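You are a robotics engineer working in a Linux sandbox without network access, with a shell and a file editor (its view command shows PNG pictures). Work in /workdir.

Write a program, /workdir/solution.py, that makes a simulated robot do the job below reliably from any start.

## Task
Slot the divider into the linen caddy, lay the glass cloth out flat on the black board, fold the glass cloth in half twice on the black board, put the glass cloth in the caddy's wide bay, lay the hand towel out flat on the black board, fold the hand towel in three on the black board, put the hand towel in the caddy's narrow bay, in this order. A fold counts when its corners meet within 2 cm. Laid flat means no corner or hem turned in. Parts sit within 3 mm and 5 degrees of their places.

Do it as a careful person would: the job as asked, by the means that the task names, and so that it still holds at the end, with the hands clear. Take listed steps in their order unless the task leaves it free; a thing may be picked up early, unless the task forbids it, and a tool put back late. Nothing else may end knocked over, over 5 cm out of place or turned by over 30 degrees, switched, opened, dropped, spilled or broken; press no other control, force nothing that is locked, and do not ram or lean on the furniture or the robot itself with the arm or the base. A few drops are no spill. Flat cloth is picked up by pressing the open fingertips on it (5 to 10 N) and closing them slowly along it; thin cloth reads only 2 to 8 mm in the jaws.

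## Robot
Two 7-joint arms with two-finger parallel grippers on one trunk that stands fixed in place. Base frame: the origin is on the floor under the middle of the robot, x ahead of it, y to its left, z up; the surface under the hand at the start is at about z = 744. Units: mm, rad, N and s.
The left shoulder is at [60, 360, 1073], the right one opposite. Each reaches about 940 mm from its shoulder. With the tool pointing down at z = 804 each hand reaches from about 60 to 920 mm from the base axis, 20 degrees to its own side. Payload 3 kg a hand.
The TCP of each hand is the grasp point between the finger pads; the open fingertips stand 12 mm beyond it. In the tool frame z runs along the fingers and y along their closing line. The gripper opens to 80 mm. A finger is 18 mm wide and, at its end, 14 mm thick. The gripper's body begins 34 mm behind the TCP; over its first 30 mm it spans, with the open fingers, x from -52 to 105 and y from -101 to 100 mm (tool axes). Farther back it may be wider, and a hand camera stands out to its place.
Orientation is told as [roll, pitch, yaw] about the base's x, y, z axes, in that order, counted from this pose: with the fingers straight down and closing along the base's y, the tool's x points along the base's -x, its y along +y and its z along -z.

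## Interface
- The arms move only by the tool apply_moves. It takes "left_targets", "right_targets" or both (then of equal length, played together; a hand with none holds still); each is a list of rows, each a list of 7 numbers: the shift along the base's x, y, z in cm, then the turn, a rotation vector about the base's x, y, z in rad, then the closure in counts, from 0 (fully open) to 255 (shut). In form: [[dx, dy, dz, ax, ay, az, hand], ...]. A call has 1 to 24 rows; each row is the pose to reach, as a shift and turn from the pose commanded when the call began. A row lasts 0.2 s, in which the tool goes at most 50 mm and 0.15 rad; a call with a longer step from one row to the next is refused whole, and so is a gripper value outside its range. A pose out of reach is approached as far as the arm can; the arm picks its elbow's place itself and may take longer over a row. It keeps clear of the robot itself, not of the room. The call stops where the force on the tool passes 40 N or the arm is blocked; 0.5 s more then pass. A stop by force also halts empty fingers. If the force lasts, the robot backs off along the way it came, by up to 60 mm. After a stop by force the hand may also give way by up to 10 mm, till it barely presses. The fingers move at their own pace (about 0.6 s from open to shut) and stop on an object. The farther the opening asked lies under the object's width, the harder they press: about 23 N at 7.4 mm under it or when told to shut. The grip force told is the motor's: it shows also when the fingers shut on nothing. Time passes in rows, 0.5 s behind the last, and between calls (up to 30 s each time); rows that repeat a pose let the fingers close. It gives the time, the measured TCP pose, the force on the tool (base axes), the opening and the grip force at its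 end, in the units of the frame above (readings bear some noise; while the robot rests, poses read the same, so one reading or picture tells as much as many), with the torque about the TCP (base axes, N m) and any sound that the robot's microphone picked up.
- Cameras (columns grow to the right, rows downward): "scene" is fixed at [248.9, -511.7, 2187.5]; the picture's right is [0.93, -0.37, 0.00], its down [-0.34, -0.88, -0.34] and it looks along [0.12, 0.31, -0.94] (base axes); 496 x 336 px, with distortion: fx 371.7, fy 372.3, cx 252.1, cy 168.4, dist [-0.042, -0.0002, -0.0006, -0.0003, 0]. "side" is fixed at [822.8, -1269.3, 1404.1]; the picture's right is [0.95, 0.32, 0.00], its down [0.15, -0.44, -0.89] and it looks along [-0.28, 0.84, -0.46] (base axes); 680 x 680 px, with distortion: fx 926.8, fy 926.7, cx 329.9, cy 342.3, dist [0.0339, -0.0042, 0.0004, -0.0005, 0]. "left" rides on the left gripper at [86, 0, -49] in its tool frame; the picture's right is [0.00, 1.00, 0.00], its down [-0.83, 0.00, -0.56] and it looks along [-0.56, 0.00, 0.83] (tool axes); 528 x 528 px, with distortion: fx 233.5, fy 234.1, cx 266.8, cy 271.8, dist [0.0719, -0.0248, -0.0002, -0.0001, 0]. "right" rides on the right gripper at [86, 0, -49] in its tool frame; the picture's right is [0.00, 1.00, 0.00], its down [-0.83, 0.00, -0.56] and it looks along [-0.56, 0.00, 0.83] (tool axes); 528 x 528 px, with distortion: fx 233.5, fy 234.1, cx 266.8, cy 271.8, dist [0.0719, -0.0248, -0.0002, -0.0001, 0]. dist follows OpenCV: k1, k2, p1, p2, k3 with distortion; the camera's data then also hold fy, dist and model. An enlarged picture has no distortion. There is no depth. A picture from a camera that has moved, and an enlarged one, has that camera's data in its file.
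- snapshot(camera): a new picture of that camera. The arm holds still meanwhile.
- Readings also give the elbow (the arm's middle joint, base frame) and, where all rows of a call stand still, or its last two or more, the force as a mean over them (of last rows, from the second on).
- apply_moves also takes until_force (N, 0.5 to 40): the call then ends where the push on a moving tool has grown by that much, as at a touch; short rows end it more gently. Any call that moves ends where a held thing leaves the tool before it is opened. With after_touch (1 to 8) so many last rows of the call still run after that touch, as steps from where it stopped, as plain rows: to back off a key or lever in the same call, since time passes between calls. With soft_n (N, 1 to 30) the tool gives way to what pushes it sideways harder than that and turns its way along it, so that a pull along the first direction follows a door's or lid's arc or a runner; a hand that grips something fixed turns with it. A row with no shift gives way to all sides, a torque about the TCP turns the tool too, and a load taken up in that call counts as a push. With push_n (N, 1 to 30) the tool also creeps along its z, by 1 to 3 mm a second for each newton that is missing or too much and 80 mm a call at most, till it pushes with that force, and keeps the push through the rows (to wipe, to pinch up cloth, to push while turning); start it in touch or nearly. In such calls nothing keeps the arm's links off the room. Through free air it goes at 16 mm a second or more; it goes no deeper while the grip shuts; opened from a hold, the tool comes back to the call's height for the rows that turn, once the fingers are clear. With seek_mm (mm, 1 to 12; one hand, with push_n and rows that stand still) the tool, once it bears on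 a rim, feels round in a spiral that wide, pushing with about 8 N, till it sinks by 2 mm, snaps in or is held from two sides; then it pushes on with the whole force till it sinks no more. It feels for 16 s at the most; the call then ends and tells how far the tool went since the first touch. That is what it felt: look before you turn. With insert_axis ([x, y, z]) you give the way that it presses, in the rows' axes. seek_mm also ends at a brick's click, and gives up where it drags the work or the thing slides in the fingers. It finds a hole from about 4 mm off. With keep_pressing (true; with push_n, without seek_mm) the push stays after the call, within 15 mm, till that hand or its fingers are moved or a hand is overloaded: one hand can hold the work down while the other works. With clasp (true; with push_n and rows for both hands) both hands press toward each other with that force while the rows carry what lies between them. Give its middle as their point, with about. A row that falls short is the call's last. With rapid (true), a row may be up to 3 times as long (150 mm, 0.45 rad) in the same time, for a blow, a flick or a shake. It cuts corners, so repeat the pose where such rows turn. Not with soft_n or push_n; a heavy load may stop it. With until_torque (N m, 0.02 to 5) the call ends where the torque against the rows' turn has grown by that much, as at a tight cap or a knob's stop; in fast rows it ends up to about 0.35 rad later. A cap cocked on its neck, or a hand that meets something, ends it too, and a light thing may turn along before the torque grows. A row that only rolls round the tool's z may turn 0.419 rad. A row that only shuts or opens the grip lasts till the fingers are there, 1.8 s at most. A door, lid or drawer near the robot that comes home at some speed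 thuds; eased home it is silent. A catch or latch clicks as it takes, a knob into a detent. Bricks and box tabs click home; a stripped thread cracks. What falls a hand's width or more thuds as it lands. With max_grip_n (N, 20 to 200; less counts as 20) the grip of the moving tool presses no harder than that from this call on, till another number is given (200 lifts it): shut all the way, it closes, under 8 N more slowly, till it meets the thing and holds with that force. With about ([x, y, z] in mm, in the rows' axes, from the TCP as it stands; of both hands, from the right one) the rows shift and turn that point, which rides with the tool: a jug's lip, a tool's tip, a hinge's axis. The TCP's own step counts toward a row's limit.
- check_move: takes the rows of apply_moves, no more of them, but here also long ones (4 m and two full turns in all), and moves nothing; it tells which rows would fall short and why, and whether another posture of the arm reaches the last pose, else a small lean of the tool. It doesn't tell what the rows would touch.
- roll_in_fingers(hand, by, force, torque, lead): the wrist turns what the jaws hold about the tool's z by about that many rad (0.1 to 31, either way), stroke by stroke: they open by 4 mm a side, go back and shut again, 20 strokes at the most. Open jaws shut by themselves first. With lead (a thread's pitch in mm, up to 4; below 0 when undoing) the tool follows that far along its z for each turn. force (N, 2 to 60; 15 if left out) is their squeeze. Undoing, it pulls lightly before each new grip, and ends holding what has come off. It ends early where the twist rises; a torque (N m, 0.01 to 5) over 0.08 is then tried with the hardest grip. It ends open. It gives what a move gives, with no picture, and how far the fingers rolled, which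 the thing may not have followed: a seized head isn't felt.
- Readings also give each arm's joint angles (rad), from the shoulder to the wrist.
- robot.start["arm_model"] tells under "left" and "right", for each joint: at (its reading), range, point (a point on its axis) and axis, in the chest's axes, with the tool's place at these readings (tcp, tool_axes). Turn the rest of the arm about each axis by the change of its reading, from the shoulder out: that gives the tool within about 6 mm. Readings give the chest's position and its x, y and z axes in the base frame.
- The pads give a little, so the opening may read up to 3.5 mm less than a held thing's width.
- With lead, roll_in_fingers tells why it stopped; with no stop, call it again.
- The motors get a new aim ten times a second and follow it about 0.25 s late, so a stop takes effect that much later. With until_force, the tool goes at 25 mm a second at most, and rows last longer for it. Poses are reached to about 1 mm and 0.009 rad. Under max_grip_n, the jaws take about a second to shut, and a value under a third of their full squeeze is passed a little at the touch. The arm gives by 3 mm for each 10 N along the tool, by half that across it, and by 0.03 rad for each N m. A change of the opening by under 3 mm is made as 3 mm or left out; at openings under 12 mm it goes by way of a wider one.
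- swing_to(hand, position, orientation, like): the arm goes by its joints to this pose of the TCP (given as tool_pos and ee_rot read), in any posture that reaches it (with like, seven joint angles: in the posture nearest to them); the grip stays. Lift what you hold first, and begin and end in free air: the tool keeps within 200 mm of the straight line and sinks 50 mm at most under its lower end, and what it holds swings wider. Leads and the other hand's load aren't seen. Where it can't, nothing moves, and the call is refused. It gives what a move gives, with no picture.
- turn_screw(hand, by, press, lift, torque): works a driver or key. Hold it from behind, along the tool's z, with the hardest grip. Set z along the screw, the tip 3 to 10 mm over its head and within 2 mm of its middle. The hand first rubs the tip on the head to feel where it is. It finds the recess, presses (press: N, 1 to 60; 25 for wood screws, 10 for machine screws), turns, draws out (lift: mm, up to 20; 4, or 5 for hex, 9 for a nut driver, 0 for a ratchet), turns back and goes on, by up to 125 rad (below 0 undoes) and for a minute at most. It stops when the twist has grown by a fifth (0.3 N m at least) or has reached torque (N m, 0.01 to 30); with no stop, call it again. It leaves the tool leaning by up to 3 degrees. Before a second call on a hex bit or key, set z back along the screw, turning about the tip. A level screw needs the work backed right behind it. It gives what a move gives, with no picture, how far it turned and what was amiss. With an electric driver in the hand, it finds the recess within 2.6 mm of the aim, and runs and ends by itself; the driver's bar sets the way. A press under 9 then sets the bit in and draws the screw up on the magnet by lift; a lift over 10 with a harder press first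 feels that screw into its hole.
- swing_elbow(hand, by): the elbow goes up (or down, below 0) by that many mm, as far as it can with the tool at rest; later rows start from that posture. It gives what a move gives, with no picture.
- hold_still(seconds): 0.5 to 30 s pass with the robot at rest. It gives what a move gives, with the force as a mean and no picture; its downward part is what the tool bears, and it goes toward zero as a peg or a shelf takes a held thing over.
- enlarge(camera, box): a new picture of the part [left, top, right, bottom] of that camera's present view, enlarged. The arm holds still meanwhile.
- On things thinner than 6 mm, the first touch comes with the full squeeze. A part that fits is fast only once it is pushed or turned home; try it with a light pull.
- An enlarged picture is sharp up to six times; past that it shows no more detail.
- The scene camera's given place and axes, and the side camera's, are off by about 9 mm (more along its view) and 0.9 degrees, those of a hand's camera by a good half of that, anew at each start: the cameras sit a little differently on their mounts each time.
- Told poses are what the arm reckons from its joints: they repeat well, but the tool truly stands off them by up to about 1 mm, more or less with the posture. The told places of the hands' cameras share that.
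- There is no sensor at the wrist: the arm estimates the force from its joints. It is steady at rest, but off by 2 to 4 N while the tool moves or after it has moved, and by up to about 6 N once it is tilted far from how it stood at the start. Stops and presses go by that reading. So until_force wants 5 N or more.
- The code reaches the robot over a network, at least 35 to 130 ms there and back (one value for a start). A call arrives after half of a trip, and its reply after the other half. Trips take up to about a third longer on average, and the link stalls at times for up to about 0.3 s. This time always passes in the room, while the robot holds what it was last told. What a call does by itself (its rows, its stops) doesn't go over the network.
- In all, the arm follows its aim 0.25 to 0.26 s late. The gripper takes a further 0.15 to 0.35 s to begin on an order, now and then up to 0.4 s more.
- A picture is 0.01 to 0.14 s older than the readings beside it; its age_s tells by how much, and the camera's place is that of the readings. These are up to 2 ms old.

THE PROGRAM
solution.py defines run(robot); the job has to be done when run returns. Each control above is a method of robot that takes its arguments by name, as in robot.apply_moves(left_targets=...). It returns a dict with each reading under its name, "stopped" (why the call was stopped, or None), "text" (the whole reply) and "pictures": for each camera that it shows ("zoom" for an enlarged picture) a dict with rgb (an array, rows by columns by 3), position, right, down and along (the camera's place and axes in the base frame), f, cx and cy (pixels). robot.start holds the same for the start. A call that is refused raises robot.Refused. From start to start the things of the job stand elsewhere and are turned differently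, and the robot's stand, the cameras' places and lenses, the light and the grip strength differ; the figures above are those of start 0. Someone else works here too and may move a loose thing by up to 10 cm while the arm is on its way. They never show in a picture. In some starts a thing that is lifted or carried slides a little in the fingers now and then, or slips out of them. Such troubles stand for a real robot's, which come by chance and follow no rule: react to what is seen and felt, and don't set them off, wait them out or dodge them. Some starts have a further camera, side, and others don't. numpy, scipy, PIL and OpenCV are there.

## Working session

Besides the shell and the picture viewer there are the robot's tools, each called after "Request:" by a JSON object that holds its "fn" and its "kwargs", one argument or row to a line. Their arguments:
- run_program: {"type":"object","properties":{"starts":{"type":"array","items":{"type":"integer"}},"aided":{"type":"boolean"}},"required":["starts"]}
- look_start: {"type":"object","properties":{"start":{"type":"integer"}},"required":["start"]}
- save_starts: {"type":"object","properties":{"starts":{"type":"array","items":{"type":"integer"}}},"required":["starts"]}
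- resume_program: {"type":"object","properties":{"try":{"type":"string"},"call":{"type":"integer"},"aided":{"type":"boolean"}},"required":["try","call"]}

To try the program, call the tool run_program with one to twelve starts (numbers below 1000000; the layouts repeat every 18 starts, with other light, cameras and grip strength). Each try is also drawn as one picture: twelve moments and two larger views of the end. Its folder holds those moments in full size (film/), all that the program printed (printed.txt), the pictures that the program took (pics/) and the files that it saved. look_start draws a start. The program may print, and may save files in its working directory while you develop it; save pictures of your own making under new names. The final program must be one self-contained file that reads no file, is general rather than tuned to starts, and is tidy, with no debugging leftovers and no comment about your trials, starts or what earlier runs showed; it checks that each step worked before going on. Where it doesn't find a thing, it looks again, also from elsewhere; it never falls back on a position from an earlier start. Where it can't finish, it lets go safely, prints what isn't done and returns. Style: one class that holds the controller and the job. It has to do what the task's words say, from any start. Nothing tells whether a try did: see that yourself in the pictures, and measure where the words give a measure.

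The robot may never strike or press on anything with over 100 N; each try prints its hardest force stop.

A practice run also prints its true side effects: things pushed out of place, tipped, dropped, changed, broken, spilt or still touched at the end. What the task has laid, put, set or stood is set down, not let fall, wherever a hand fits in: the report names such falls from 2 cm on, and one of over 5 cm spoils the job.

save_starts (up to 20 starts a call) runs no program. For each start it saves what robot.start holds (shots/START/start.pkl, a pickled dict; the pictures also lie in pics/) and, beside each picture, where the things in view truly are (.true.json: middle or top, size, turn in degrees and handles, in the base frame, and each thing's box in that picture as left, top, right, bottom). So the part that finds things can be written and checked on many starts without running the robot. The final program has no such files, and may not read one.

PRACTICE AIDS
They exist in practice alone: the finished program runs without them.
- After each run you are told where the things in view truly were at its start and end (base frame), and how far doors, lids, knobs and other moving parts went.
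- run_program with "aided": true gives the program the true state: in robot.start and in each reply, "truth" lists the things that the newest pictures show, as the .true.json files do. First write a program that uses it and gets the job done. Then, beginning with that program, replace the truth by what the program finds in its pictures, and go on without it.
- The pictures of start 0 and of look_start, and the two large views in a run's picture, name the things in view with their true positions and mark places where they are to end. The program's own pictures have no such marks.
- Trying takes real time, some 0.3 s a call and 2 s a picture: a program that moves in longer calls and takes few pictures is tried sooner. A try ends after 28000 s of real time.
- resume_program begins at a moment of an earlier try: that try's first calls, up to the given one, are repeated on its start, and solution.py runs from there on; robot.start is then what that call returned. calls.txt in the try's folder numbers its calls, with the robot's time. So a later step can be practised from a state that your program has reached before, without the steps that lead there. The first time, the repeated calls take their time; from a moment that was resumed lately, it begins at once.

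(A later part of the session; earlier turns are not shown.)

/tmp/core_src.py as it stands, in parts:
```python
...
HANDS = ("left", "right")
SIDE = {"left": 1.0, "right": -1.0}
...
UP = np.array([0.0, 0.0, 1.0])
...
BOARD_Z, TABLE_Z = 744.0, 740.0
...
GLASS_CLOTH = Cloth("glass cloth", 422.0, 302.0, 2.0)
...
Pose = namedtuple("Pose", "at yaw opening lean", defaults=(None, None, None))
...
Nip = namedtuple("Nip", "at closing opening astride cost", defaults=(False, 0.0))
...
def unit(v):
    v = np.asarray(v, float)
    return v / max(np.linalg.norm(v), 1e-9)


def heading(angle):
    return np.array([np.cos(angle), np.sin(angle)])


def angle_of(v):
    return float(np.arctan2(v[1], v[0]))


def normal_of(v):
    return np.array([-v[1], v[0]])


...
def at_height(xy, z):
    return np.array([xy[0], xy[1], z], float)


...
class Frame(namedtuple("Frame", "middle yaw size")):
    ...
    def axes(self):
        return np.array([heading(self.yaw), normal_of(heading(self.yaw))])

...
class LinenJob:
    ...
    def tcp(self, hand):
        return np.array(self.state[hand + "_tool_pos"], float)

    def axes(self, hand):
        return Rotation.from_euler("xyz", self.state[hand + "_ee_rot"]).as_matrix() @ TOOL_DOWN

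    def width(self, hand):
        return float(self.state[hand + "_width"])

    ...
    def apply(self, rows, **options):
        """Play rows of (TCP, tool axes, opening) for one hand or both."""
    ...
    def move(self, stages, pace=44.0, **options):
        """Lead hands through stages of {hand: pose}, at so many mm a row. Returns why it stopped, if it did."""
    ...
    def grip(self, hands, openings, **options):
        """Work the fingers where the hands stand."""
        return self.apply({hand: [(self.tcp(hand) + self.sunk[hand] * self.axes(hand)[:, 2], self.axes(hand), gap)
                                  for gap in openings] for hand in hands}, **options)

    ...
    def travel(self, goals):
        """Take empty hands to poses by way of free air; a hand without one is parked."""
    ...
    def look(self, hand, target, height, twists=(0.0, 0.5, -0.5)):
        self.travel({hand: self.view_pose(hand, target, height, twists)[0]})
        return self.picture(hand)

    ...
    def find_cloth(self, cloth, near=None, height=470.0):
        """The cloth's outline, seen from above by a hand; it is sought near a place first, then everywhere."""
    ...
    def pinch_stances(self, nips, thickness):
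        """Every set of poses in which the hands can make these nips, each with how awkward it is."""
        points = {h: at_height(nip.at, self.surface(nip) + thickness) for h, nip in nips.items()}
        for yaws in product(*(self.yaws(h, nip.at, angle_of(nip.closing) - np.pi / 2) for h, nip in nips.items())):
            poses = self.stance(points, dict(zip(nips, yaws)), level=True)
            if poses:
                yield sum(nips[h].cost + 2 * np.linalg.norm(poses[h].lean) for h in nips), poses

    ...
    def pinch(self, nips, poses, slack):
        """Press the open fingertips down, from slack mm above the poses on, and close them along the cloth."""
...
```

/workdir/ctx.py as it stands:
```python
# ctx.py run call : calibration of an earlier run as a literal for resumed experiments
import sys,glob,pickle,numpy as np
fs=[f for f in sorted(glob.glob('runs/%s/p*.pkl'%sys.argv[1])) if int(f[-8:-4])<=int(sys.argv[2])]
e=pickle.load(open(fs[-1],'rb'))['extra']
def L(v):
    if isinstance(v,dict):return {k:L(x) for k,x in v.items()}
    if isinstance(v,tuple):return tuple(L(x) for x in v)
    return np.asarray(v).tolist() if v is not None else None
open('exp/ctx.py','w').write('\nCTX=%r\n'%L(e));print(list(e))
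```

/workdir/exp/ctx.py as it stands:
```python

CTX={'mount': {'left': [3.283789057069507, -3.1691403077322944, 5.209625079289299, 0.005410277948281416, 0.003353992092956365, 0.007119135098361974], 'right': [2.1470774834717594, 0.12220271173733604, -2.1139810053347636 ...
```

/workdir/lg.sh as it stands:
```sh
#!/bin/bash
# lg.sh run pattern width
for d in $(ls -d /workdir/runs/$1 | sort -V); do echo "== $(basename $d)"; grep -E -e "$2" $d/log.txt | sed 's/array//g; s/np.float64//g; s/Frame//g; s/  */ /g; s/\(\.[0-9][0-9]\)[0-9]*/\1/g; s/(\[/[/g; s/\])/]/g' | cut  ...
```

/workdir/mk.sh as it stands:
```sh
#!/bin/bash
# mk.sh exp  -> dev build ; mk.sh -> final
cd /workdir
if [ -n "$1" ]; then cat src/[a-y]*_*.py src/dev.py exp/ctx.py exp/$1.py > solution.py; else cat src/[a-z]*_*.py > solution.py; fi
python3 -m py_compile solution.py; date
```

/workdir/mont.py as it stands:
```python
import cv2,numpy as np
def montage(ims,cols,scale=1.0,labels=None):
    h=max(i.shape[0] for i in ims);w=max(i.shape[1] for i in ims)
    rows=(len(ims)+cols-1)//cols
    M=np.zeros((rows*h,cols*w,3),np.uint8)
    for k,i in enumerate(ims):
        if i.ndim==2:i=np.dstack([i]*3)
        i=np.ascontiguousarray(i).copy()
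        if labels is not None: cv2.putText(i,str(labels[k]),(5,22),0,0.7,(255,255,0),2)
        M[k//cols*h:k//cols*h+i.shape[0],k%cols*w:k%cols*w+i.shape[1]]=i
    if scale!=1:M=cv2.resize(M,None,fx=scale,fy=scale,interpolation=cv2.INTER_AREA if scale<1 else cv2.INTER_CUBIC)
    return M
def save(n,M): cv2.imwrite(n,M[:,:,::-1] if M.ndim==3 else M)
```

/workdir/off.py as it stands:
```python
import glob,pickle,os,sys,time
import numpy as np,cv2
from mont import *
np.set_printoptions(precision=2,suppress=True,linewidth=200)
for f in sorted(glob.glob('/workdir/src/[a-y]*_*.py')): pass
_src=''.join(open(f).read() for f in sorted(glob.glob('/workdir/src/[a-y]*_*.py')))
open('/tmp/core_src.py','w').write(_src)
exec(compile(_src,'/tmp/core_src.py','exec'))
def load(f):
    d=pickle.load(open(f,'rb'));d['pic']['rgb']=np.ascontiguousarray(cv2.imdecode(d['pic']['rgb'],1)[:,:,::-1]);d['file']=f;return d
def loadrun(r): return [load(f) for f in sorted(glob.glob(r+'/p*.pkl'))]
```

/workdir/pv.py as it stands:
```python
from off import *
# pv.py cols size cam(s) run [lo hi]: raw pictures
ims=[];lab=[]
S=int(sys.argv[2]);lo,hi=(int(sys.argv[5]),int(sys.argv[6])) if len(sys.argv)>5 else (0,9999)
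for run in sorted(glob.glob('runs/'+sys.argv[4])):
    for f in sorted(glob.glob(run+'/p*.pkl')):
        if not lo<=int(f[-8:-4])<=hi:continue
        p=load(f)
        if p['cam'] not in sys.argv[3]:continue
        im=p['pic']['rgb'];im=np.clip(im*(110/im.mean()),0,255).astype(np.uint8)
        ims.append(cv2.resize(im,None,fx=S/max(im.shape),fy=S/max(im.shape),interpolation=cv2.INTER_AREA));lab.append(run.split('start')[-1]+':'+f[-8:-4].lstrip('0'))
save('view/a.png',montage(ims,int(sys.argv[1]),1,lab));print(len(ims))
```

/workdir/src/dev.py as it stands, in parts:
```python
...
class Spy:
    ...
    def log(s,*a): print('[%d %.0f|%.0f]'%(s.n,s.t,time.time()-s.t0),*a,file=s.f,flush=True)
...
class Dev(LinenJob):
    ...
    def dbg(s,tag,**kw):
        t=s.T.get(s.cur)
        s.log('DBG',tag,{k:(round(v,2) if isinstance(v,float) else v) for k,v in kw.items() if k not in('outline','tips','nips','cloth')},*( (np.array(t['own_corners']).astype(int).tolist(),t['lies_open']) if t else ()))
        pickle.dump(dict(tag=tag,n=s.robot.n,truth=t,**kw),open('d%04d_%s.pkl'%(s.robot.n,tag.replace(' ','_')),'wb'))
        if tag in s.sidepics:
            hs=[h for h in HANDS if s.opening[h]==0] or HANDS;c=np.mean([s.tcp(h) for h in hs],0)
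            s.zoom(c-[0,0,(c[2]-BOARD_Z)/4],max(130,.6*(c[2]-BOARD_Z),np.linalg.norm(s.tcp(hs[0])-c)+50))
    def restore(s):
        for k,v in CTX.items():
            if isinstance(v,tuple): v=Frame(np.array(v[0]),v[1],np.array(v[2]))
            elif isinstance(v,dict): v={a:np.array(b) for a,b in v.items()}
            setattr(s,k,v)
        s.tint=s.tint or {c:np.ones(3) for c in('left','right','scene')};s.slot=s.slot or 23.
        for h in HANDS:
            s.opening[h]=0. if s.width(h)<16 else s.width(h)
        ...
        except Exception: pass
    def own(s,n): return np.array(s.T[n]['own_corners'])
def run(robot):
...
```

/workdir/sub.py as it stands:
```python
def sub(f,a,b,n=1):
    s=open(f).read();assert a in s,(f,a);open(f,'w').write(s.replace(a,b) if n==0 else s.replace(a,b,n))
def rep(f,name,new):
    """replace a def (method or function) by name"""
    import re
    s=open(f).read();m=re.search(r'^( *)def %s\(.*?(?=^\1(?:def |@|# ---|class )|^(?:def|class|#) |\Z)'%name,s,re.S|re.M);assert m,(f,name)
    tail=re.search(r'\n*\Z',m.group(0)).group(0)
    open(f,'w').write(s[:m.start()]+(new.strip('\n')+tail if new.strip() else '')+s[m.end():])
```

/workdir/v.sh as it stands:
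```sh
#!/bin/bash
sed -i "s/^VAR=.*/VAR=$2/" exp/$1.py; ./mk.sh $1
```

View /workdir/view/a.png

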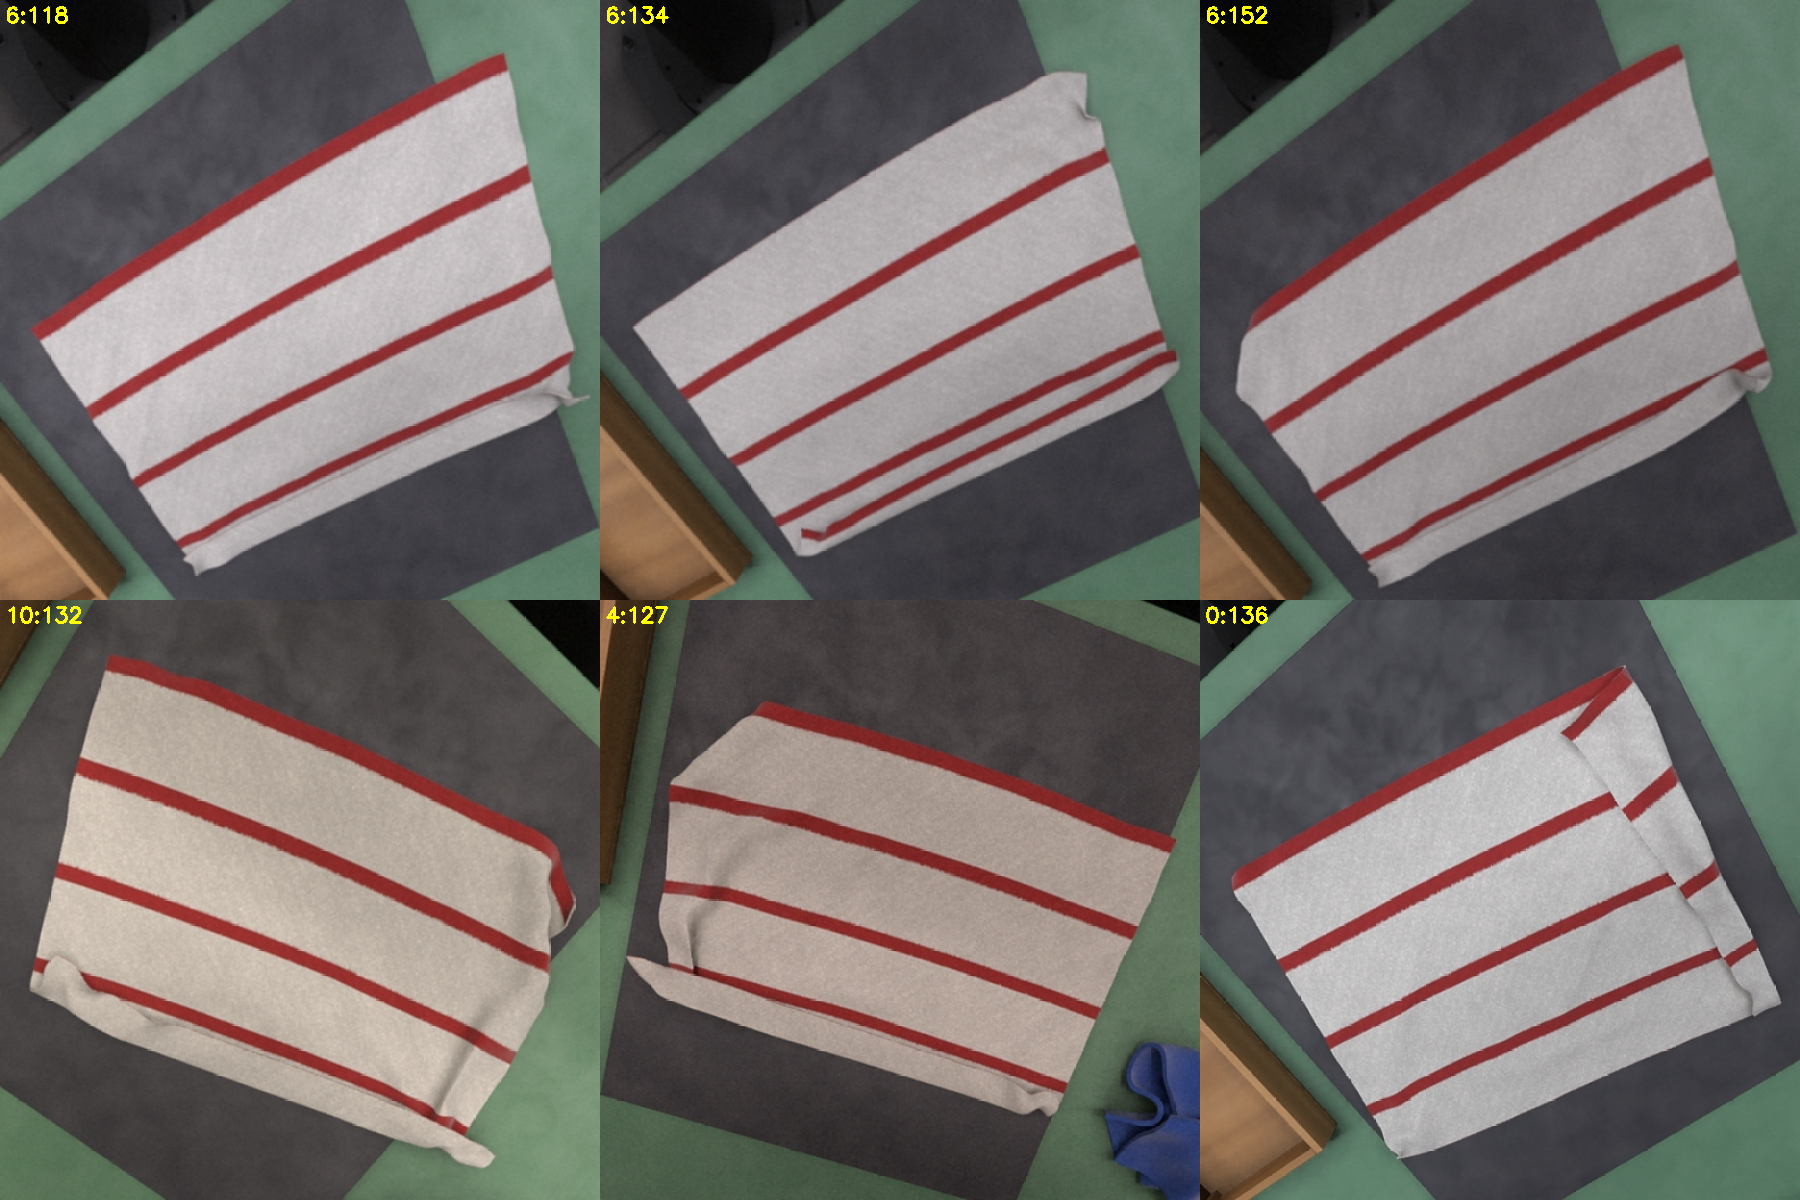

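```bash
cd /workdir && python3 ctx.py 012_start6 118 && python3 - <<'E'
from sub import *
sub('src/dev.py',"    def own(s,n)","""    def jaws(s,hs=HANDS,r=95):
        for h in hs: s.robot.enlarge(camera=h,box=[264-r,375-r,264+r,375+r])
    def own(s,n)""")
E
cat > exp/e10.py <<'E'
VAR=0
VARS=[dict(left=(12,16,28),right=(12,11,24),rel='plain'),
      dict(left=(12,24,40),right=(12,24,40),rel='sweep'),
]
class Exp(Dev):
    def main(s):
        s.restore();c=GLASS_CLOTH;v=VARS[VAR]
        C=dict(left=np.array([465.5,299.4]),right=np.array([440.2,-134.5]))
        e=unit(C['left']-C['right']);d=-normal_of(e);dd=dict(left=heading(angle_of(d)-.07),right=heading(angle_of(d)+.07))
        nips={h:Nip(C[h]-SIDE[h]*v[h][0]*normal_of(dd[h])+v[h][1]*dd[h],dd[h],float(v[h][2])) for h in HANDS}
        cost,poses=min(s.pinch_stances(nips,2.),key=lambda p:p[0]+sum(SIDE[h]*heading(p[1][h].yaw)@e for h in HANDS))
        s.pinch(nips,poses,4.);s.jaws()
        P=lambda x,z,op=None:{h:Pose(at_height(nips[h].at+x*d,BOARD_Z+12+z),None,op) for h in HANDS}
        s.move([P(10,30),P(60,90),P(120,90)],25.);s.log([s.width(h) for h in HANDS]);s.jaws()
        s.move([P(170,50),P(210,14)],22.);s.jaws();s.dbg('down',t=[s.tcp(h) for h in HANDS])
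        if v['rel']=='plain': s.grip(HANDS,[20.,50.]);s.jaws();s.move([P(222,42),P(222,130)])
        else: s.move([P(220,10,20.),P(235,9,30.),P(255,8)],10.);s.jaws();s.move([P(285,8)],10.);s.move([P(290,130)])
        o=s.find_cloth(c,np.array([630.,70]),380.);s.dbg('look',outline=o.points)
E
./v.sh e10 0
```

```text
['mount', 'tint', 'table', 'board', 'caddy', 'slot', 'heap']
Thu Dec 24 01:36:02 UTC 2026
```

Request:
{"fn": "resume_program", "kwargs": {
  "try": "012_start6",
  "call": 118,
  "aided": true
}}

```text
start 6: the program ran to its end; ended at 214 s after 21 calls; force stops 1, the hardest at 40 N; side effects: none; picture: runs/013_start6/film.png
truly, at the start (base frame, mm): divider middle [829.0, -372.0, 766.0], turned 25.0 degrees; glass cloth middle [477.0, 387.0, 768.0], its own corners [[490.0, 366.0, 741.0], [478.0, 276.0, 747.0], [532.0, 379.0, 741.0], [437.0, 478.0, 778.0]], 15% lying open; black board top [625.0, 28.0, 744.0], turned -90.0 degrees; caddy's wide bay top [530.0, -486.0, 746.0], turned -90.0 degrees; hand towel middle [790.0, 422.0, 760.0], its own corners [[817.0, 403.0, 743.0], [775.0, 311.0, 765.0], [831.0, 356.0, 760.0], [867.0, 541.0, 749.0]], 31% lying open; caddy's narrow bay top [530.0, -301.0, 746.0], turned -90.0 degrees; linen caddy middle [530.0, -405.0, 767.0], turned -90.0 degrees
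truly, at the end (base frame, mm): divider middle [529.0, -380.0, 772.0], turned -90.0 degrees; glass cloth middle [632.0, 46.0, 747.0], its own corners [[504.0, 255.0, 746.0], [718.0, 259.0, 771.0], [746.0, -158.0, 755.0], [675.0, -143.0, 750.0]], 66% lying open; black board top [625.0, 28.0, 744.0], turned -90.0 degrees; caddy's wide bay top [528.0, -485.0, 746.0], turned -90.0 degrees; hand towel middle [790.0, 422.0, 760.0], its own corners [[817.0, 403.0, 743.0], [775.0, 311.0, 765.0], [831.0, 356.0, 760.0], [867.0, 541.0, 749.0]], 31% lying open; caddy's narrow bay top [529.0, -300.0, 746.0], turned -90.0 degrees; linen caddy middle [528.0, -404.0, 767.0], turned -90.0 degrees
```

```bash
cd /workdir && ./v.sh e10 1
```

```text
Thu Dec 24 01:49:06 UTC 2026
```

Request:
{"fn": "resume_program", "kwargs": {
  "try": "012_start6",
  "call": 118,
  "aided": true
}}

```text
start 6: the program ran to its end; ended at 222 s after 24 calls; force stops 0; side effects: none; picture: runs/014_start6/film.png
truly, at the start (base frame, mm): divider middle [829.0, -372.0, 766.0], turned 25.0 degrees; glass cloth middle [477.0, 387.0, 768.0], its own corners [[490.0, 366.0, 741.0], [478.0, 276.0, 747.0], [532.0, 379.0, 741.0], [437.0, 478.0, 778.0]], 15% lying open; black board top [625.0, 28.0, 744.0], turned -90.0 degrees; caddy's wide bay top [530.0, -486.0, 746.0], turned -90.0 degrees; hand towel middle [790.0, 422.0, 760.0], its own corners [[817.0, 403.0, 743.0], [775.0, 311.0, 765.0], [831.0, 356.0, 760.0], [867.0, 541.0, 749.0]], 31% lying open; caddy's narrow bay top [530.0, -301.0, 746.0], turned -90.0 degrees; linen caddy middle [530.0, -405.0, 767.0], turned -90.0 degrees
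truly, at the end (base frame, mm): divider middle [529.0, -380.0, 772.0], turned -90.0 degrees; glass cloth middle [717.0, 68.0, 748.0], its own corners [[745.0, 283.0, 748.0], [797.0, 263.0, 749.0], [767.0, -144.0, 751.0], [727.0, -142.0, 750.0]], 43% lying open; black board top [625.0, 28.0, 744.0], turned -90.0 degrees; caddy's wide bay top [528.0, -485.0, 746.0], turned -90.0 degrees; hand towel middle [790.0, 422.0, 760.0], its own corners [[817.0, 403.0, 743.0], [775.0, 311.0, 765.0], [831.0, 356.0, 760.0], [867.0, 541.0, 749.0]], 31% lying open; caddy's narrow bay top [529.0, -300.0, 746.0], turned -90.0 degrees; linen caddy middle [528.0, -404.0, 767.0], turned -90.0 degrees
```

```bash
cd /workdir; ./lg.sh '01[34]*' . 260; python3 pv.py 9 210 left,right '01[34]*'; sed -n 112,120p runs/012_start6/calls.txt | cut -c1-100
```

```text
== 013_start6
[3 199|11] pressed [('left', False, (2.10), 1.9, (8.6)), ('right', False, (2.53), 1.5, (6.9))]
[4 202|22] pinched [('left', [480.8, 284.9, 754.2], 0.0, 20.1, (6.7)), ('right', [ 451.3, -120. , 759.4], 4.1, 26.3, (9.9))]
[7 205|35] [0.0, 1.8]
[12 207|49] DBG down {'t': [[689.5, 273.7, 769.6], [ 660.9, -133.9, 769.3]]} [[505, 255, 747], [718, 260, 771], [745, -158, 755], [661, -143, 756]] 0.66
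[21 213|68] DBG look {} [[504, 255, 746], [718, 259, 771], [746, -158, 755], [675, -143, 750]] 0.66
[21 213|68] END
== 014_start6
[3 200|12] pressed [('left', False, (2.20), 0.3, (4.4)), ('right', False, (2.44), 1.2, (4.8))]
[6 209|50] pinched [('left', [487.9, 283. , 754.3], 2.6, 9.5, (6.3)), ('right', [ 464.4, -119.9, 758.7], 4.4, 7.3, (6.8))]
[9 212|65] [2.6, 2.8]
[14 214|79] DBG down {'t': [[697.2, 272.8, 769.5], [ 674.1, -133.8, 770.2]]} [[698, 286, 755], [729, 273, 767], [689, -144, 756], [662, -136, 749]] 0.43
[24 222|114] DBG look {} [[745, 283, 748], [797, 263, 749], [767, -144, 751], [727, -142, 750]] 0.43
[24 222|114] END
22
112 185.5 s apply_moves
113 187.2 s apply_moves
114 188.3 s apply_moves
115 191.0 s apply_moves
116 191.1 s snapshot
117 191.4 s enlarge
118 194.1 s swing_to
119 197.4 s apply_moves
120 198.6 s apply_moves
```

View /workdir/view/a.png

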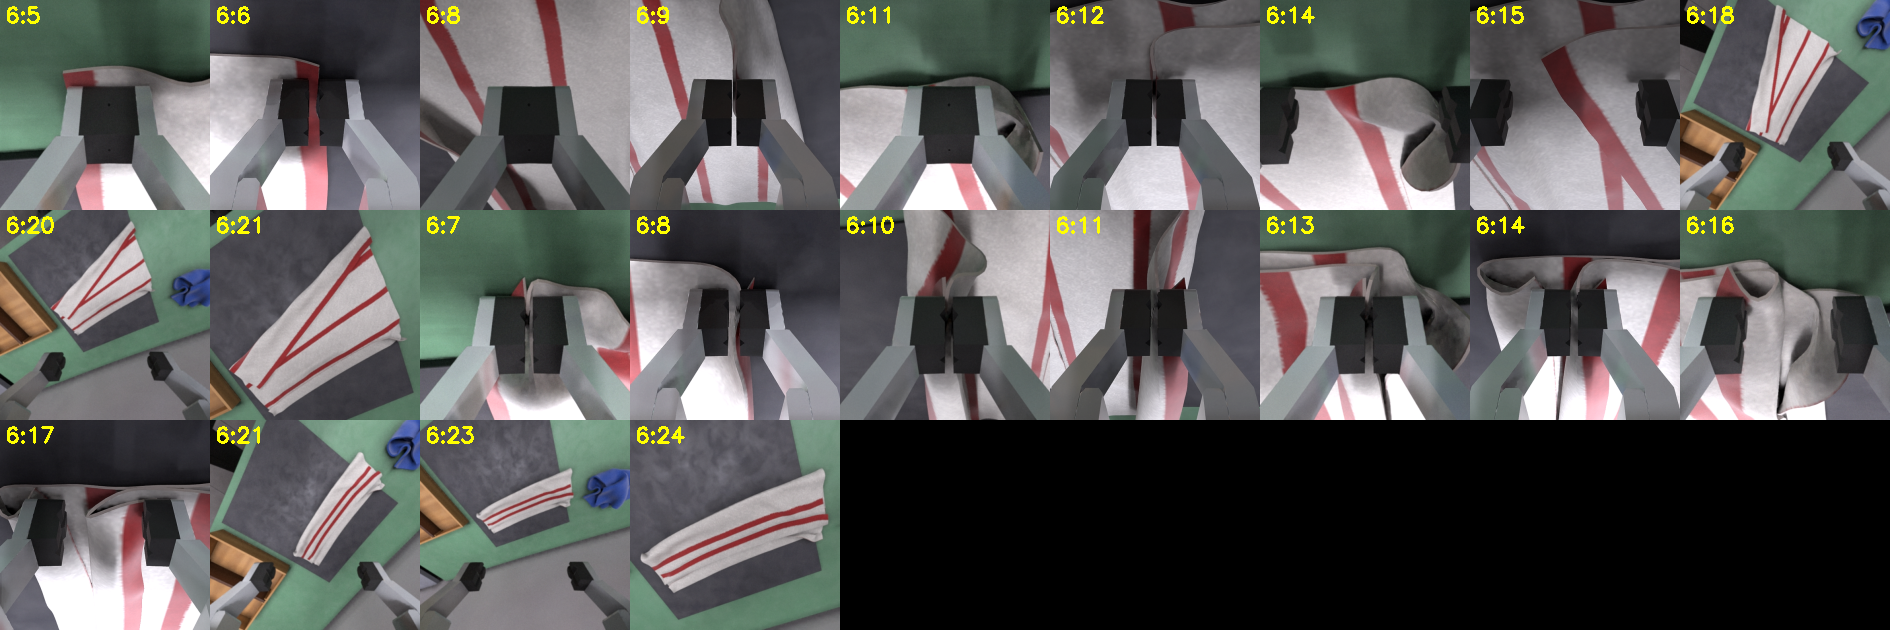

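```bash
cd /workdir && cat > pk.py <<'E'
from off import *
# pk.py cols size run:n,n,n run:n ...
ims=[];lab=[];S=int(sys.argv[2])
for a in sys.argv[3:]:
    r,ns=a.split(':')
    for n in ns.split(','):
        fs=[f for f in sorted(glob.glob(glob.glob('runs/'+r+('' if 'start' in r else '_*'))[0]+'/p*.pkl')) if int(f[-8:-4])<=int(n)]
        im=load(fs[-1])['pic']['rgb'];im=(255*(im/255.)**.75).astype(np.uint8)
        ims.append(cv2.resize(im,None,fx=S/max(im.shape),fy=S/max(im.shape),interpolation=cv2.INTER_AREA));lab.append(r.replace('_start','/')+':'+n)
save('view/a.png',montage(ims,int(sys.argv[1]),1,lab))
E
python3 pk.py 4 400 013:5,6,9,12 014:7,8,13,14
```

```text
(no output)
```

View /workdir/view/a.png

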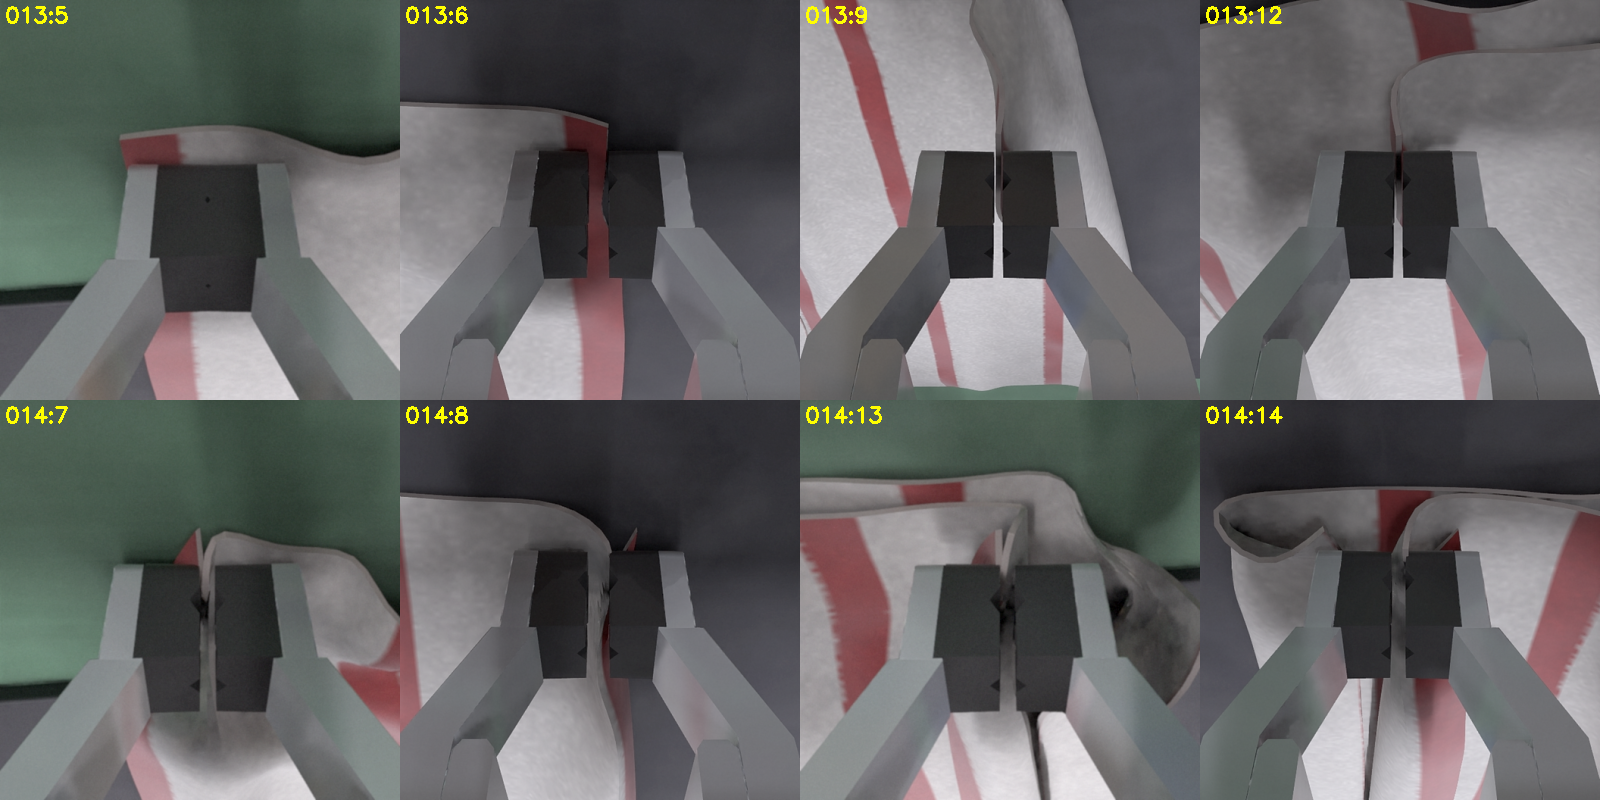

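```bash
cd /workdir && cat > tx.py <<'E'
# tx.py run lo hi : compact call list
import sys,re,glob
t=open(glob.glob('runs/'+sys.argv[1]+('' if 'start' in sys.argv[1] else '_*'))[0]+'/texts.txt').read()
for c in re.split(r'^# ',t,flags=re.M)[1:]:
    n=int(c.split()[0])
    if not int(sys.argv[2])<=n<=int(sys.argv[3]) or 'apply' not in c[:30]:continue
    g=lambda k:(re.search(k+r': (.*)',c) or [0,'?'])[1]
    hd=c.split('\n')[0];o=re.findall(r"'(push_n|until_force|rapid|max_grip_n)': ([\w.]{1,4})",hd)
    print(n,g('time_s'),o or '',*['%s n%s g%s %s F%s w%s f%s'%(h[0],*re.search(h+r"_targets': \((\d+), .*?(\d+)\.0\]",hd).groups(),g(h+'_tool_pos'),g(h+'_force'),g(h+'_width'),g(h+'_finger_force')) for h in('left','right') if h+'_targets' in hd],'STOP' if 'stopped' in c else '')
E
python3 tx.py 013 3 7; python3 tx.py 014 3 12
python3 - <<'E'
from sub import *
sub('exp/e10.py',"]\nclass","""      dict(left=(12,22,40),right=(12,22,40),rel='high',z=(40,60)),
      dict(left=(22,4,40),right=(22,10,40),rel='high',z=(20,20),along=1),
]
class""")
sub('exp/e10.py',"dd[h],float(v[h][2]))","normal_of(dd[h]) if v.get('along') else dd[h],float(v[h][2]))")
sub('exp/e10.py',"P=lambda x,z,op=None:{h:Pose(at_height(nips[h].at+x*d,BOARD_Z+12+z),None,op) for h in HANDS}","t0={h:s.tcp(h)[:2] for h in HANDS};P=lambda x,z,op=None:{h:Pose(at_height(t0[h]+x*d,BOARD_Z+12+(z*np.ones(2))[i]),None,op) for i,h in enumerate(HANDS)}")
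sub('exp/e10.py',"""s.log([s.width(h) for h in HANDS]);s.jaws()
        s.move([P(170,50),P(210,14)],22.);""","""s.log([s.width(h) for h in HANDS])
        s.move([P(190,np.array(v['z']))],22.);""")
sub('exp/e10.py',"if v['rel']=='plain': s.grip(HANDS,[20.,50.]);s.jaws();s.move([P(222,42),P(222,130)])","if v['rel']=='high': s.grip(HANDS,[70.]);s.jaws();s.move([P(190,130)])")
E
./v.sh e10 2
```

```text
3 199.3 [('push_n', '8.2')] l n4 g166 [480.3, 285.6, 754.1] F[-1.3, 0.0, 8.6] w27.6 f0.1 r n4 g178 [450.6, -121.6, 758.5] F[-1.0, -0.7, 6.9] w24.4 f0.1 
4 202.3  l n5 g255 [480.8, 284.9, 754.2] F[0.9, -0.2, 6.7] w0.0 f20.1 r n5 g255 [451.3, -120.0, 759.4] F[-0.2, 1.7, 9.9] w4.1 f26.3 
7 204.7  l n9 g255 [598.4, 278.6, 843.5] F[-0.6, 0.3, 0.1] w0.0 f20.4 r n9 g255 [570.2, -130.9, 843.2] F[-1.3, 1.2, 1.0] w1.8 f26.3 
3 199.5 [('push_n', '7.25')] l n4 g128 [488.0, 284.0, 754.2] F[0.9, 0.3, 4.4] w40.0 f0.1 r n4 g128 [464.5, -121.5, 758.4] F[0.1, 0.1, 4.8] w39.8 f0.1 
4 206.8  l n5 g255 [487.9, 283.0, 754.3] F[1.4, -1.0, 6.3] w2.6 f9.0 r n5 g255 [464.4, -119.9, 758.7] F[0.5, 1.3, 6.6] w4.4 f7.1 
5 207.9  l n3 g255 [487.9, 283.0, 754.3] F[1.3, -1.0, 6.4] w2.6 f9.1 r n3 g255 [464.4, -119.9, 758.7] F[0.7, 1.2, 6.8] w4.4 f7.4 
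6 209.1  l n3 g255 [487.9, 283.0, 754.3] F[1.4, -1.1, 6.3] w2.6 f9.5 r n3 g255 [464.4, -119.9, 758.7] F[0.7, 1.4, 6.8] w4.4 f7.3 
9 211.6  l n9 g255 [607.3, 277.6, 844.3] F[-0.7, -2.8, 1.2] w2.6 f9.1 r n9 g255 [583.6, -130.2, 843.9] F[-0.4, 2.2, 2.5] w2.8 f2.8 
12 213.5  l n6 g255 [697.2, 272.8, 769.5] F[0.0, -2.1, 0.2] w2.6 f9.1 r n6 g255 [674.1, -133.8, 770.2] F[-0.5, 0.6, 2.9] w2.9 f3.1 
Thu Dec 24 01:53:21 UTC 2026
```

Request:
{"fn": "resume_program", "kwargs": {
  "try": "012_start6",
  "call": 118,
  "aided": true
}}

```text
start 6: the program ran to its end; ended at 224 s after 21 calls; force stops 0; side effects: none; picture: runs/015_start6/film.png
truly, at the start (base frame, mm): divider middle [829.0, -372.0, 766.0], turned 25.0 degrees; glass cloth middle [477.0, 387.0, 768.0], its own corners [[490.0, 366.0, 741.0], [478.0, 276.0, 747.0], [532.0, 379.0, 741.0], [437.0, 478.0, 778.0]], 15% lying open; black board top [625.0, 28.0, 744.0], turned -90.0 degrees; caddy's wide bay top [530.0, -486.0, 746.0], turned -90.0 degrees; hand towel middle [790.0, 422.0, 760.0], its own corners [[817.0, 403.0, 743.0], [775.0, 311.0, 765.0], [831.0, 356.0, 760.0], [867.0, 541.0, 749.0]], 31% lying open; caddy's narrow bay top [530.0, -301.0, 746.0], turned -90.0 degrees; linen caddy middle [530.0, -405.0, 767.0], turned -90.0 degrees
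truly, at the end (base frame, mm): divider middle [529.0, -380.0, 772.0], turned -90.0 degrees; glass cloth middle [649.0, 72.0, 748.0], its own corners [[667.0, 296.0, 753.0], [722.0, 270.0, 770.0], [677.0, -147.0, 757.0], [634.0, -137.0, 750.0]], 43% lying open; black board top [625.0, 28.0, 744.0], turned -90.0 degrees; caddy's wide bay top [528.0, -485.0, 746.0], turned -90.0 degrees; hand towel middle [790.0, 422.0, 760.0], its own corners [[817.0, 403.0, 743.0], [775.0, 311.0, 765.0], [831.0, 356.0, 760.0], [867.0, 541.0, 749.0]], 31% lying open; caddy's narrow bay top [529.0, -300.0, 746.0], turned -90.0 degrees; linen caddy middle [528.0, -404.0, 767.0], turned -90.0 degrees
```

```bash
cd /workdir && ./v.sh e10 3
```

```text
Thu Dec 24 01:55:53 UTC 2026
```

Request:
{"fn": "resume_program", "kwargs": {
  "try": "012_start6",
  "call": 118,
  "aided": true
}}

```text
start 6: the program ran to its end; ended at 194 s after 0 calls; force stops 0; side effects: none; picture: runs/016_start6/film.png
truly, at the start (base frame, mm): divider middle [829.0, -372.0, 766.0], turned 25.0 degrees; glass cloth middle [477.0, 387.0, 768.0], its own corners [[490.0, 366.0, 741.0], [478.0, 276.0, 747.0], [532.0, 379.0, 741.0], [437.0, 478.0, 778.0]], 15% lying open; black board top [625.0, 28.0, 744.0], turned -90.0 degrees; caddy's wide bay top [530.0, -486.0, 746.0], turned -90.0 degrees; hand towel middle [790.0, 422.0, 760.0], its own corners [[817.0, 403.0, 743.0], [775.0, 311.0, 765.0], [831.0, 356.0, 760.0], [867.0, 541.0, 749.0]], 31% lying open; caddy's narrow bay top [530.0, -301.0, 746.0], turned -90.0 degrees; linen caddy middle [530.0, -405.0, 767.0], turned -90.0 degrees
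truly, at the end (base frame, mm): divider middle [529.0, -380.0, 772.0], turned -90.0 degrees; glass cloth middle [602.0, 72.0, 746.0], its own corners [[467.0, 300.0, 742.0], [732.0, 267.0, 773.0], [697.0, -148.0, 755.0], [442.0, -135.0, 745.0]], 88% lying open; black board top [625.0, 28.0, 744.0], turned -90.0 degrees; caddy's wide bay top [528.0, -485.0, 746.0], turned -90.0 degrees; hand towel middle [790.0, 422.0, 760.0], its own corners [[817.0, 403.0, 743.0], [775.0, 311.0, 765.0], [831.0, 356.0, 760.0], [867.0, 541.0, 749.0]], 31% lying open; caddy's narrow bay top [529.0, -300.0, 746.0], turned -90.0 degrees; linen caddy middle [528.0, -404.0, 767.0], turned -90.0 degrees
```

```bash
cd /workdir; ./lg.sh '01[56]*' . 260; python3 pv.py 6 300 left,right '01[56]*'
```

```text
== 015_start6
[3 199|12] pressed [('left', False, (2.00), 1.0, (5.3)), ('right', False, (2.23), -0.2, (8.1))]
[6 212|66] pinched [('left', [486. , 282.7, 754.3], 2.8, 6.3, (6.3)), ('right', [ 464. , -120.3, 758.7], 3.7, 5.9, (7.6))]
[9 216|79] [2.8, 2.8]
[12 217|86] DBG down {'t': [[676.2, 272. , 796. ], [ 654.1, -131. , 816.6]]} [[678, 287, 782], [721, 270, 770], [677, -148, 757], [643, -132, 795]] 0.41
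[21 223|100] DBG look {} [[667, 296, 753], [722, 270, 770], [677, -147, 757], [634, -137, 750]] 0.43
[21 223|100] END
== 016_start6
[0 194|0] EXC Traceback (most recent call last):
 File "solution.py", line 1587, in run
 try: j.main()
 ~~~~~~^^
 File "solution.py", line 1604, in main
 cost,poses=min(s.pinch_stances(nips,2.),key=lambda p:p[0]+sum(SIDE[h]*heading(p[1][h].yaw)@e for h in HANDS))
 ~~~^^^^^^^^^^^^^^^^^^^^^^^^^^^^^^^^^^^^^^^^^^^^^^^^^^^^^^^^^^^^^^^^^^^^^^^^^^^^^^^^^^^^^^^^^^^^^^^
ValueError: min() iterable argument is empty
[0 194|0] END
9
```

View /workdir/view/a.png

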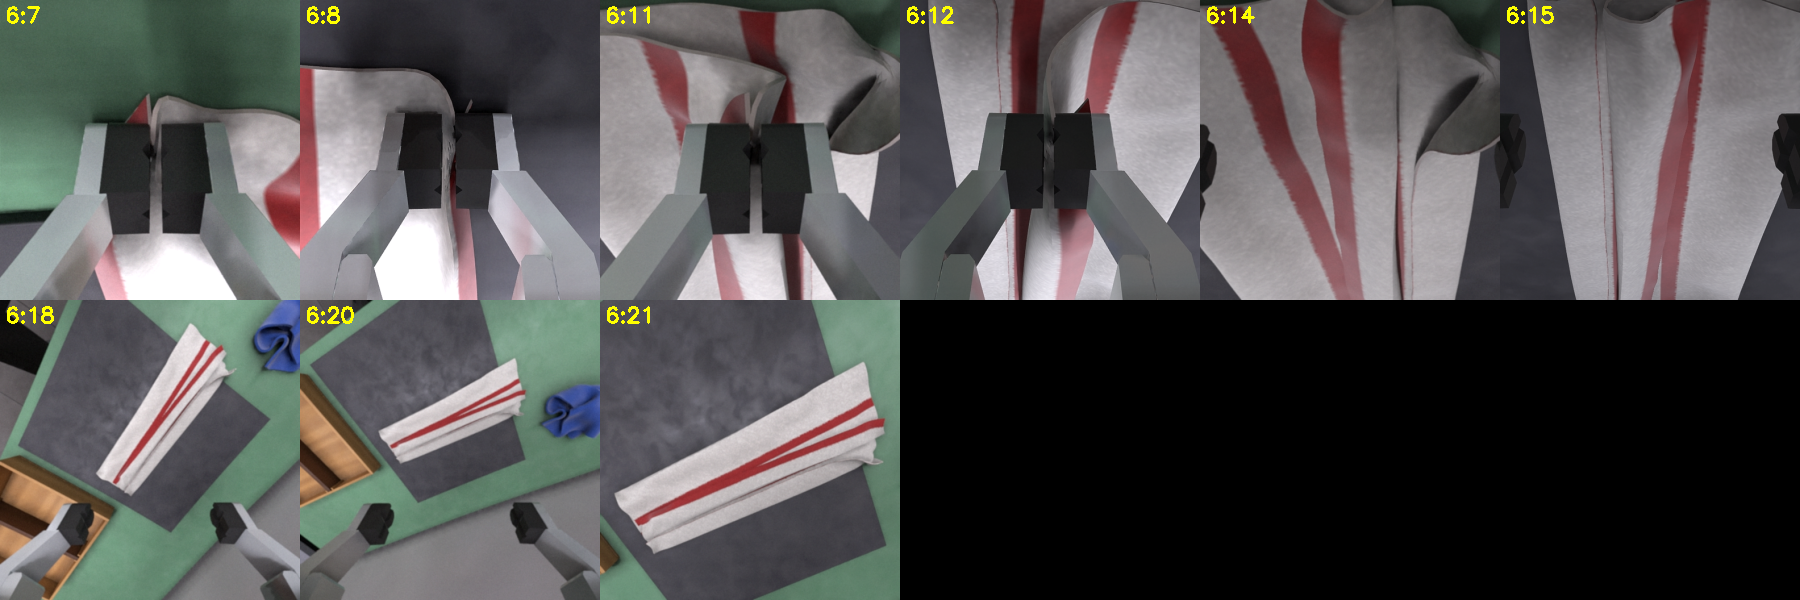

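```bash
cd /workdir && cat > exp/e10.py <<'E'
VAR=0
VARS=[dict(left=(12,20,40),right=(12,20,40),op=(60.,28.),opt=dict(max_grip_n=20.)),
      dict(left=(12,16,44),right=(12,12,48),op=(60.,28.),opt=dict(push_n=6.)),
]
class Exp(Dev):
    def pinch(s,nips,poses,opt):
        R=lambda z:{h:p._replace(at=p.at+z*UP,opening=nips[h].opening) for h,p in poses.items()}
        s.travel(R(70));s.move([R(16),R(4)],30.)
        s.gr({h:[nips[h].opening]*5 for h in nips},push_n=7.)
        s.gr({h:[0.]*3 for h in nips},**opt)
    def gr(s,ops,**k): s.apply({h:[(s.tcp(h)+s.sunk[h]*s.axes(h)[:,2],s.axes(h),g) for g in ops[h]] for h in ops},**k)
    def main(s):
        s.restore();c=GLASS_CLOTH;v=VARS[VAR]
        C=dict(left=np.array([465.5,299.4]),right=np.array([440.2,-134.5]))
        e=unit(C['left']-C['right']);d=-normal_of(e);dd=dict(left=heading(angle_of(d)-.07),right=heading(angle_of(d)+.07))
        nips={h:Nip(C[h]-SIDE[h]*v[h][0]*normal_of(dd[h])+v[h][1]*dd[h],dd[h],float(v[h][2])) for h in HANDS}
        cost,poses=min(s.pinch_stances(nips,2.),key=lambda p:p[0]+sum(SIDE[h]*heading(p[1][h].yaw)@e for h in HANDS))
        s.pinch(nips,poses,v['opt']);s.jaws()
        t0={h:s.tcp(h)[:2] for h in HANDS};P=lambda x,z,op=None:{h:Pose(at_height(t0[h]+x*d,BOARD_Z+12+(z*np.ones(2))[i]),None,op) for i,h in enumerate(HANDS)}
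        s.move([P(10,30),P(60,70),P(110,60),P(170,9)],25.)
        s.gr({h:[0.]*5 for h in HANDS},push_n=3.);s.jaws();s.dbg('down',t=[s.tcp(h) for h in HANDS])
        s.gr({h:[o] for h,o in zip(HANDS,v['op'])});s.jaws()
        s.move([P(173,12),P(182,30),P(182,130)])
        s.look('right',np.array([600.,70]),380.);s.dbg('end')
E
./v.sh e10 0
```

```text
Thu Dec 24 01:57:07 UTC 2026
```

Request:
{"fn": "resume_program", "kwargs": {
  "try": "012_start6",
  "call": 118,
  "aided": true
}}

```text
start 6: the program ran to its end; ended at 214 s after 16 calls; force stops 0; side effects: none; picture: runs/017_start6/film.png
truly, at the start (base frame, mm): divider middle [829.0, -372.0, 766.0], turned 25.0 degrees; glass cloth middle [477.0, 387.0, 768.0], its own corners [[490.0, 366.0, 741.0], [478.0, 276.0, 747.0], [532.0, 379.0, 741.0], [437.0, 478.0, 778.0]], 15% lying open; black board top [625.0, 28.0, 744.0], turned -90.0 degrees; caddy's wide bay top [530.0, -486.0, 746.0], turned -90.0 degrees; hand towel middle [790.0, 422.0, 760.0], its own corners [[817.0, 403.0, 743.0], [775.0, 311.0, 765.0], [831.0, 356.0, 760.0], [867.0, 541.0, 749.0]], 31% lying open; caddy's narrow bay top [530.0, -301.0, 746.0], turned -90.0 degrees; linen caddy middle [530.0, -405.0, 767.0], turned -90.0 degrees
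truly, at the end (base frame, mm): divider middle [529.0, -380.0, 772.0], turned -90.0 degrees; glass cloth middle [634.0, 75.0, 747.0], its own corners [[650.0, 288.0, 754.0], [717.0, 277.0, 769.0], [685.0, -141.0, 758.0], [607.0, -134.0, 752.0]], 49% lying open; black board top [625.0, 28.0, 744.0], turned -90.0 degrees; caddy's wide bay top [528.0, -485.0, 746.0], turned -90.0 degrees; hand towel middle [790.0, 422.0, 760.0], its own corners [[817.0, 403.0, 743.0], [775.0, 311.0, 765.0], [831.0, 356.0, 760.0], [867.0, 541.0, 749.0]], 31% lying open; caddy's narrow bay top [529.0, -300.0, 746.0], turned -90.0 degrees
```

```bash
cd /workdir && ./v.sh e10 1
```

```text
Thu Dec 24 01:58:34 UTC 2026
```

Request:
{"fn": "resume_program", "kwargs": {
  "try": "012_start6",
  "call": 118,
  "aided": true
}}

```text
start 6: the program ran to its end; ended at 212 s after 16 calls; force stops 0; side effects: none; picture: runs/018_start6/film.png
truly, at the start (base frame, mm): divider middle [829.0, -372.0, 766.0], turned 25.0 degrees; glass cloth middle [477.0, 387.0, 768.0], its own corners [[490.0, 366.0, 741.0], [478.0, 276.0, 747.0], [532.0, 379.0, 741.0], [437.0, 478.0, 778.0]], 15% lying open; black board top [625.0, 28.0, 744.0], turned -90.0 degrees; caddy's wide bay top [530.0, -486.0, 746.0], turned -90.0 degrees; hand towel middle [790.0, 422.0, 760.0], its own corners [[817.0, 403.0, 743.0], [775.0, 311.0, 765.0], [831.0, 356.0, 760.0], [867.0, 541.0, 749.0]], 31% lying open; caddy's narrow bay top [530.0, -301.0, 746.0], turned -90.0 degrees; linen caddy middle [530.0, -405.0, 767.0], turned -90.0 degrees
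truly, at the end (base frame, mm): divider middle [529.0, -380.0, 772.0], turned -90.0 degrees; glass cloth middle [637.0, 70.0, 747.0], its own corners [[679.0, 285.0, 755.0], [741.0, 264.0, 769.0], [684.0, -149.0, 758.0], [636.0, -141.0, 765.0]], 54% lying open; black board top [625.0, 28.0, 744.0], turned -90.0 degrees; caddy's wide bay top [528.0, -485.0, 746.0], turned -90.0 degrees; hand towel middle [790.0, 422.0, 760.0], its own corners [[817.0, 403.0, 743.0], [775.0, 311.0, 765.0], [831.0, 356.0, 760.0], [867.0, 541.0, 749.0]], 31% lying open; caddy's narrow bay top [529.0, -300.0, 746.0], turned -90.0 degrees
```

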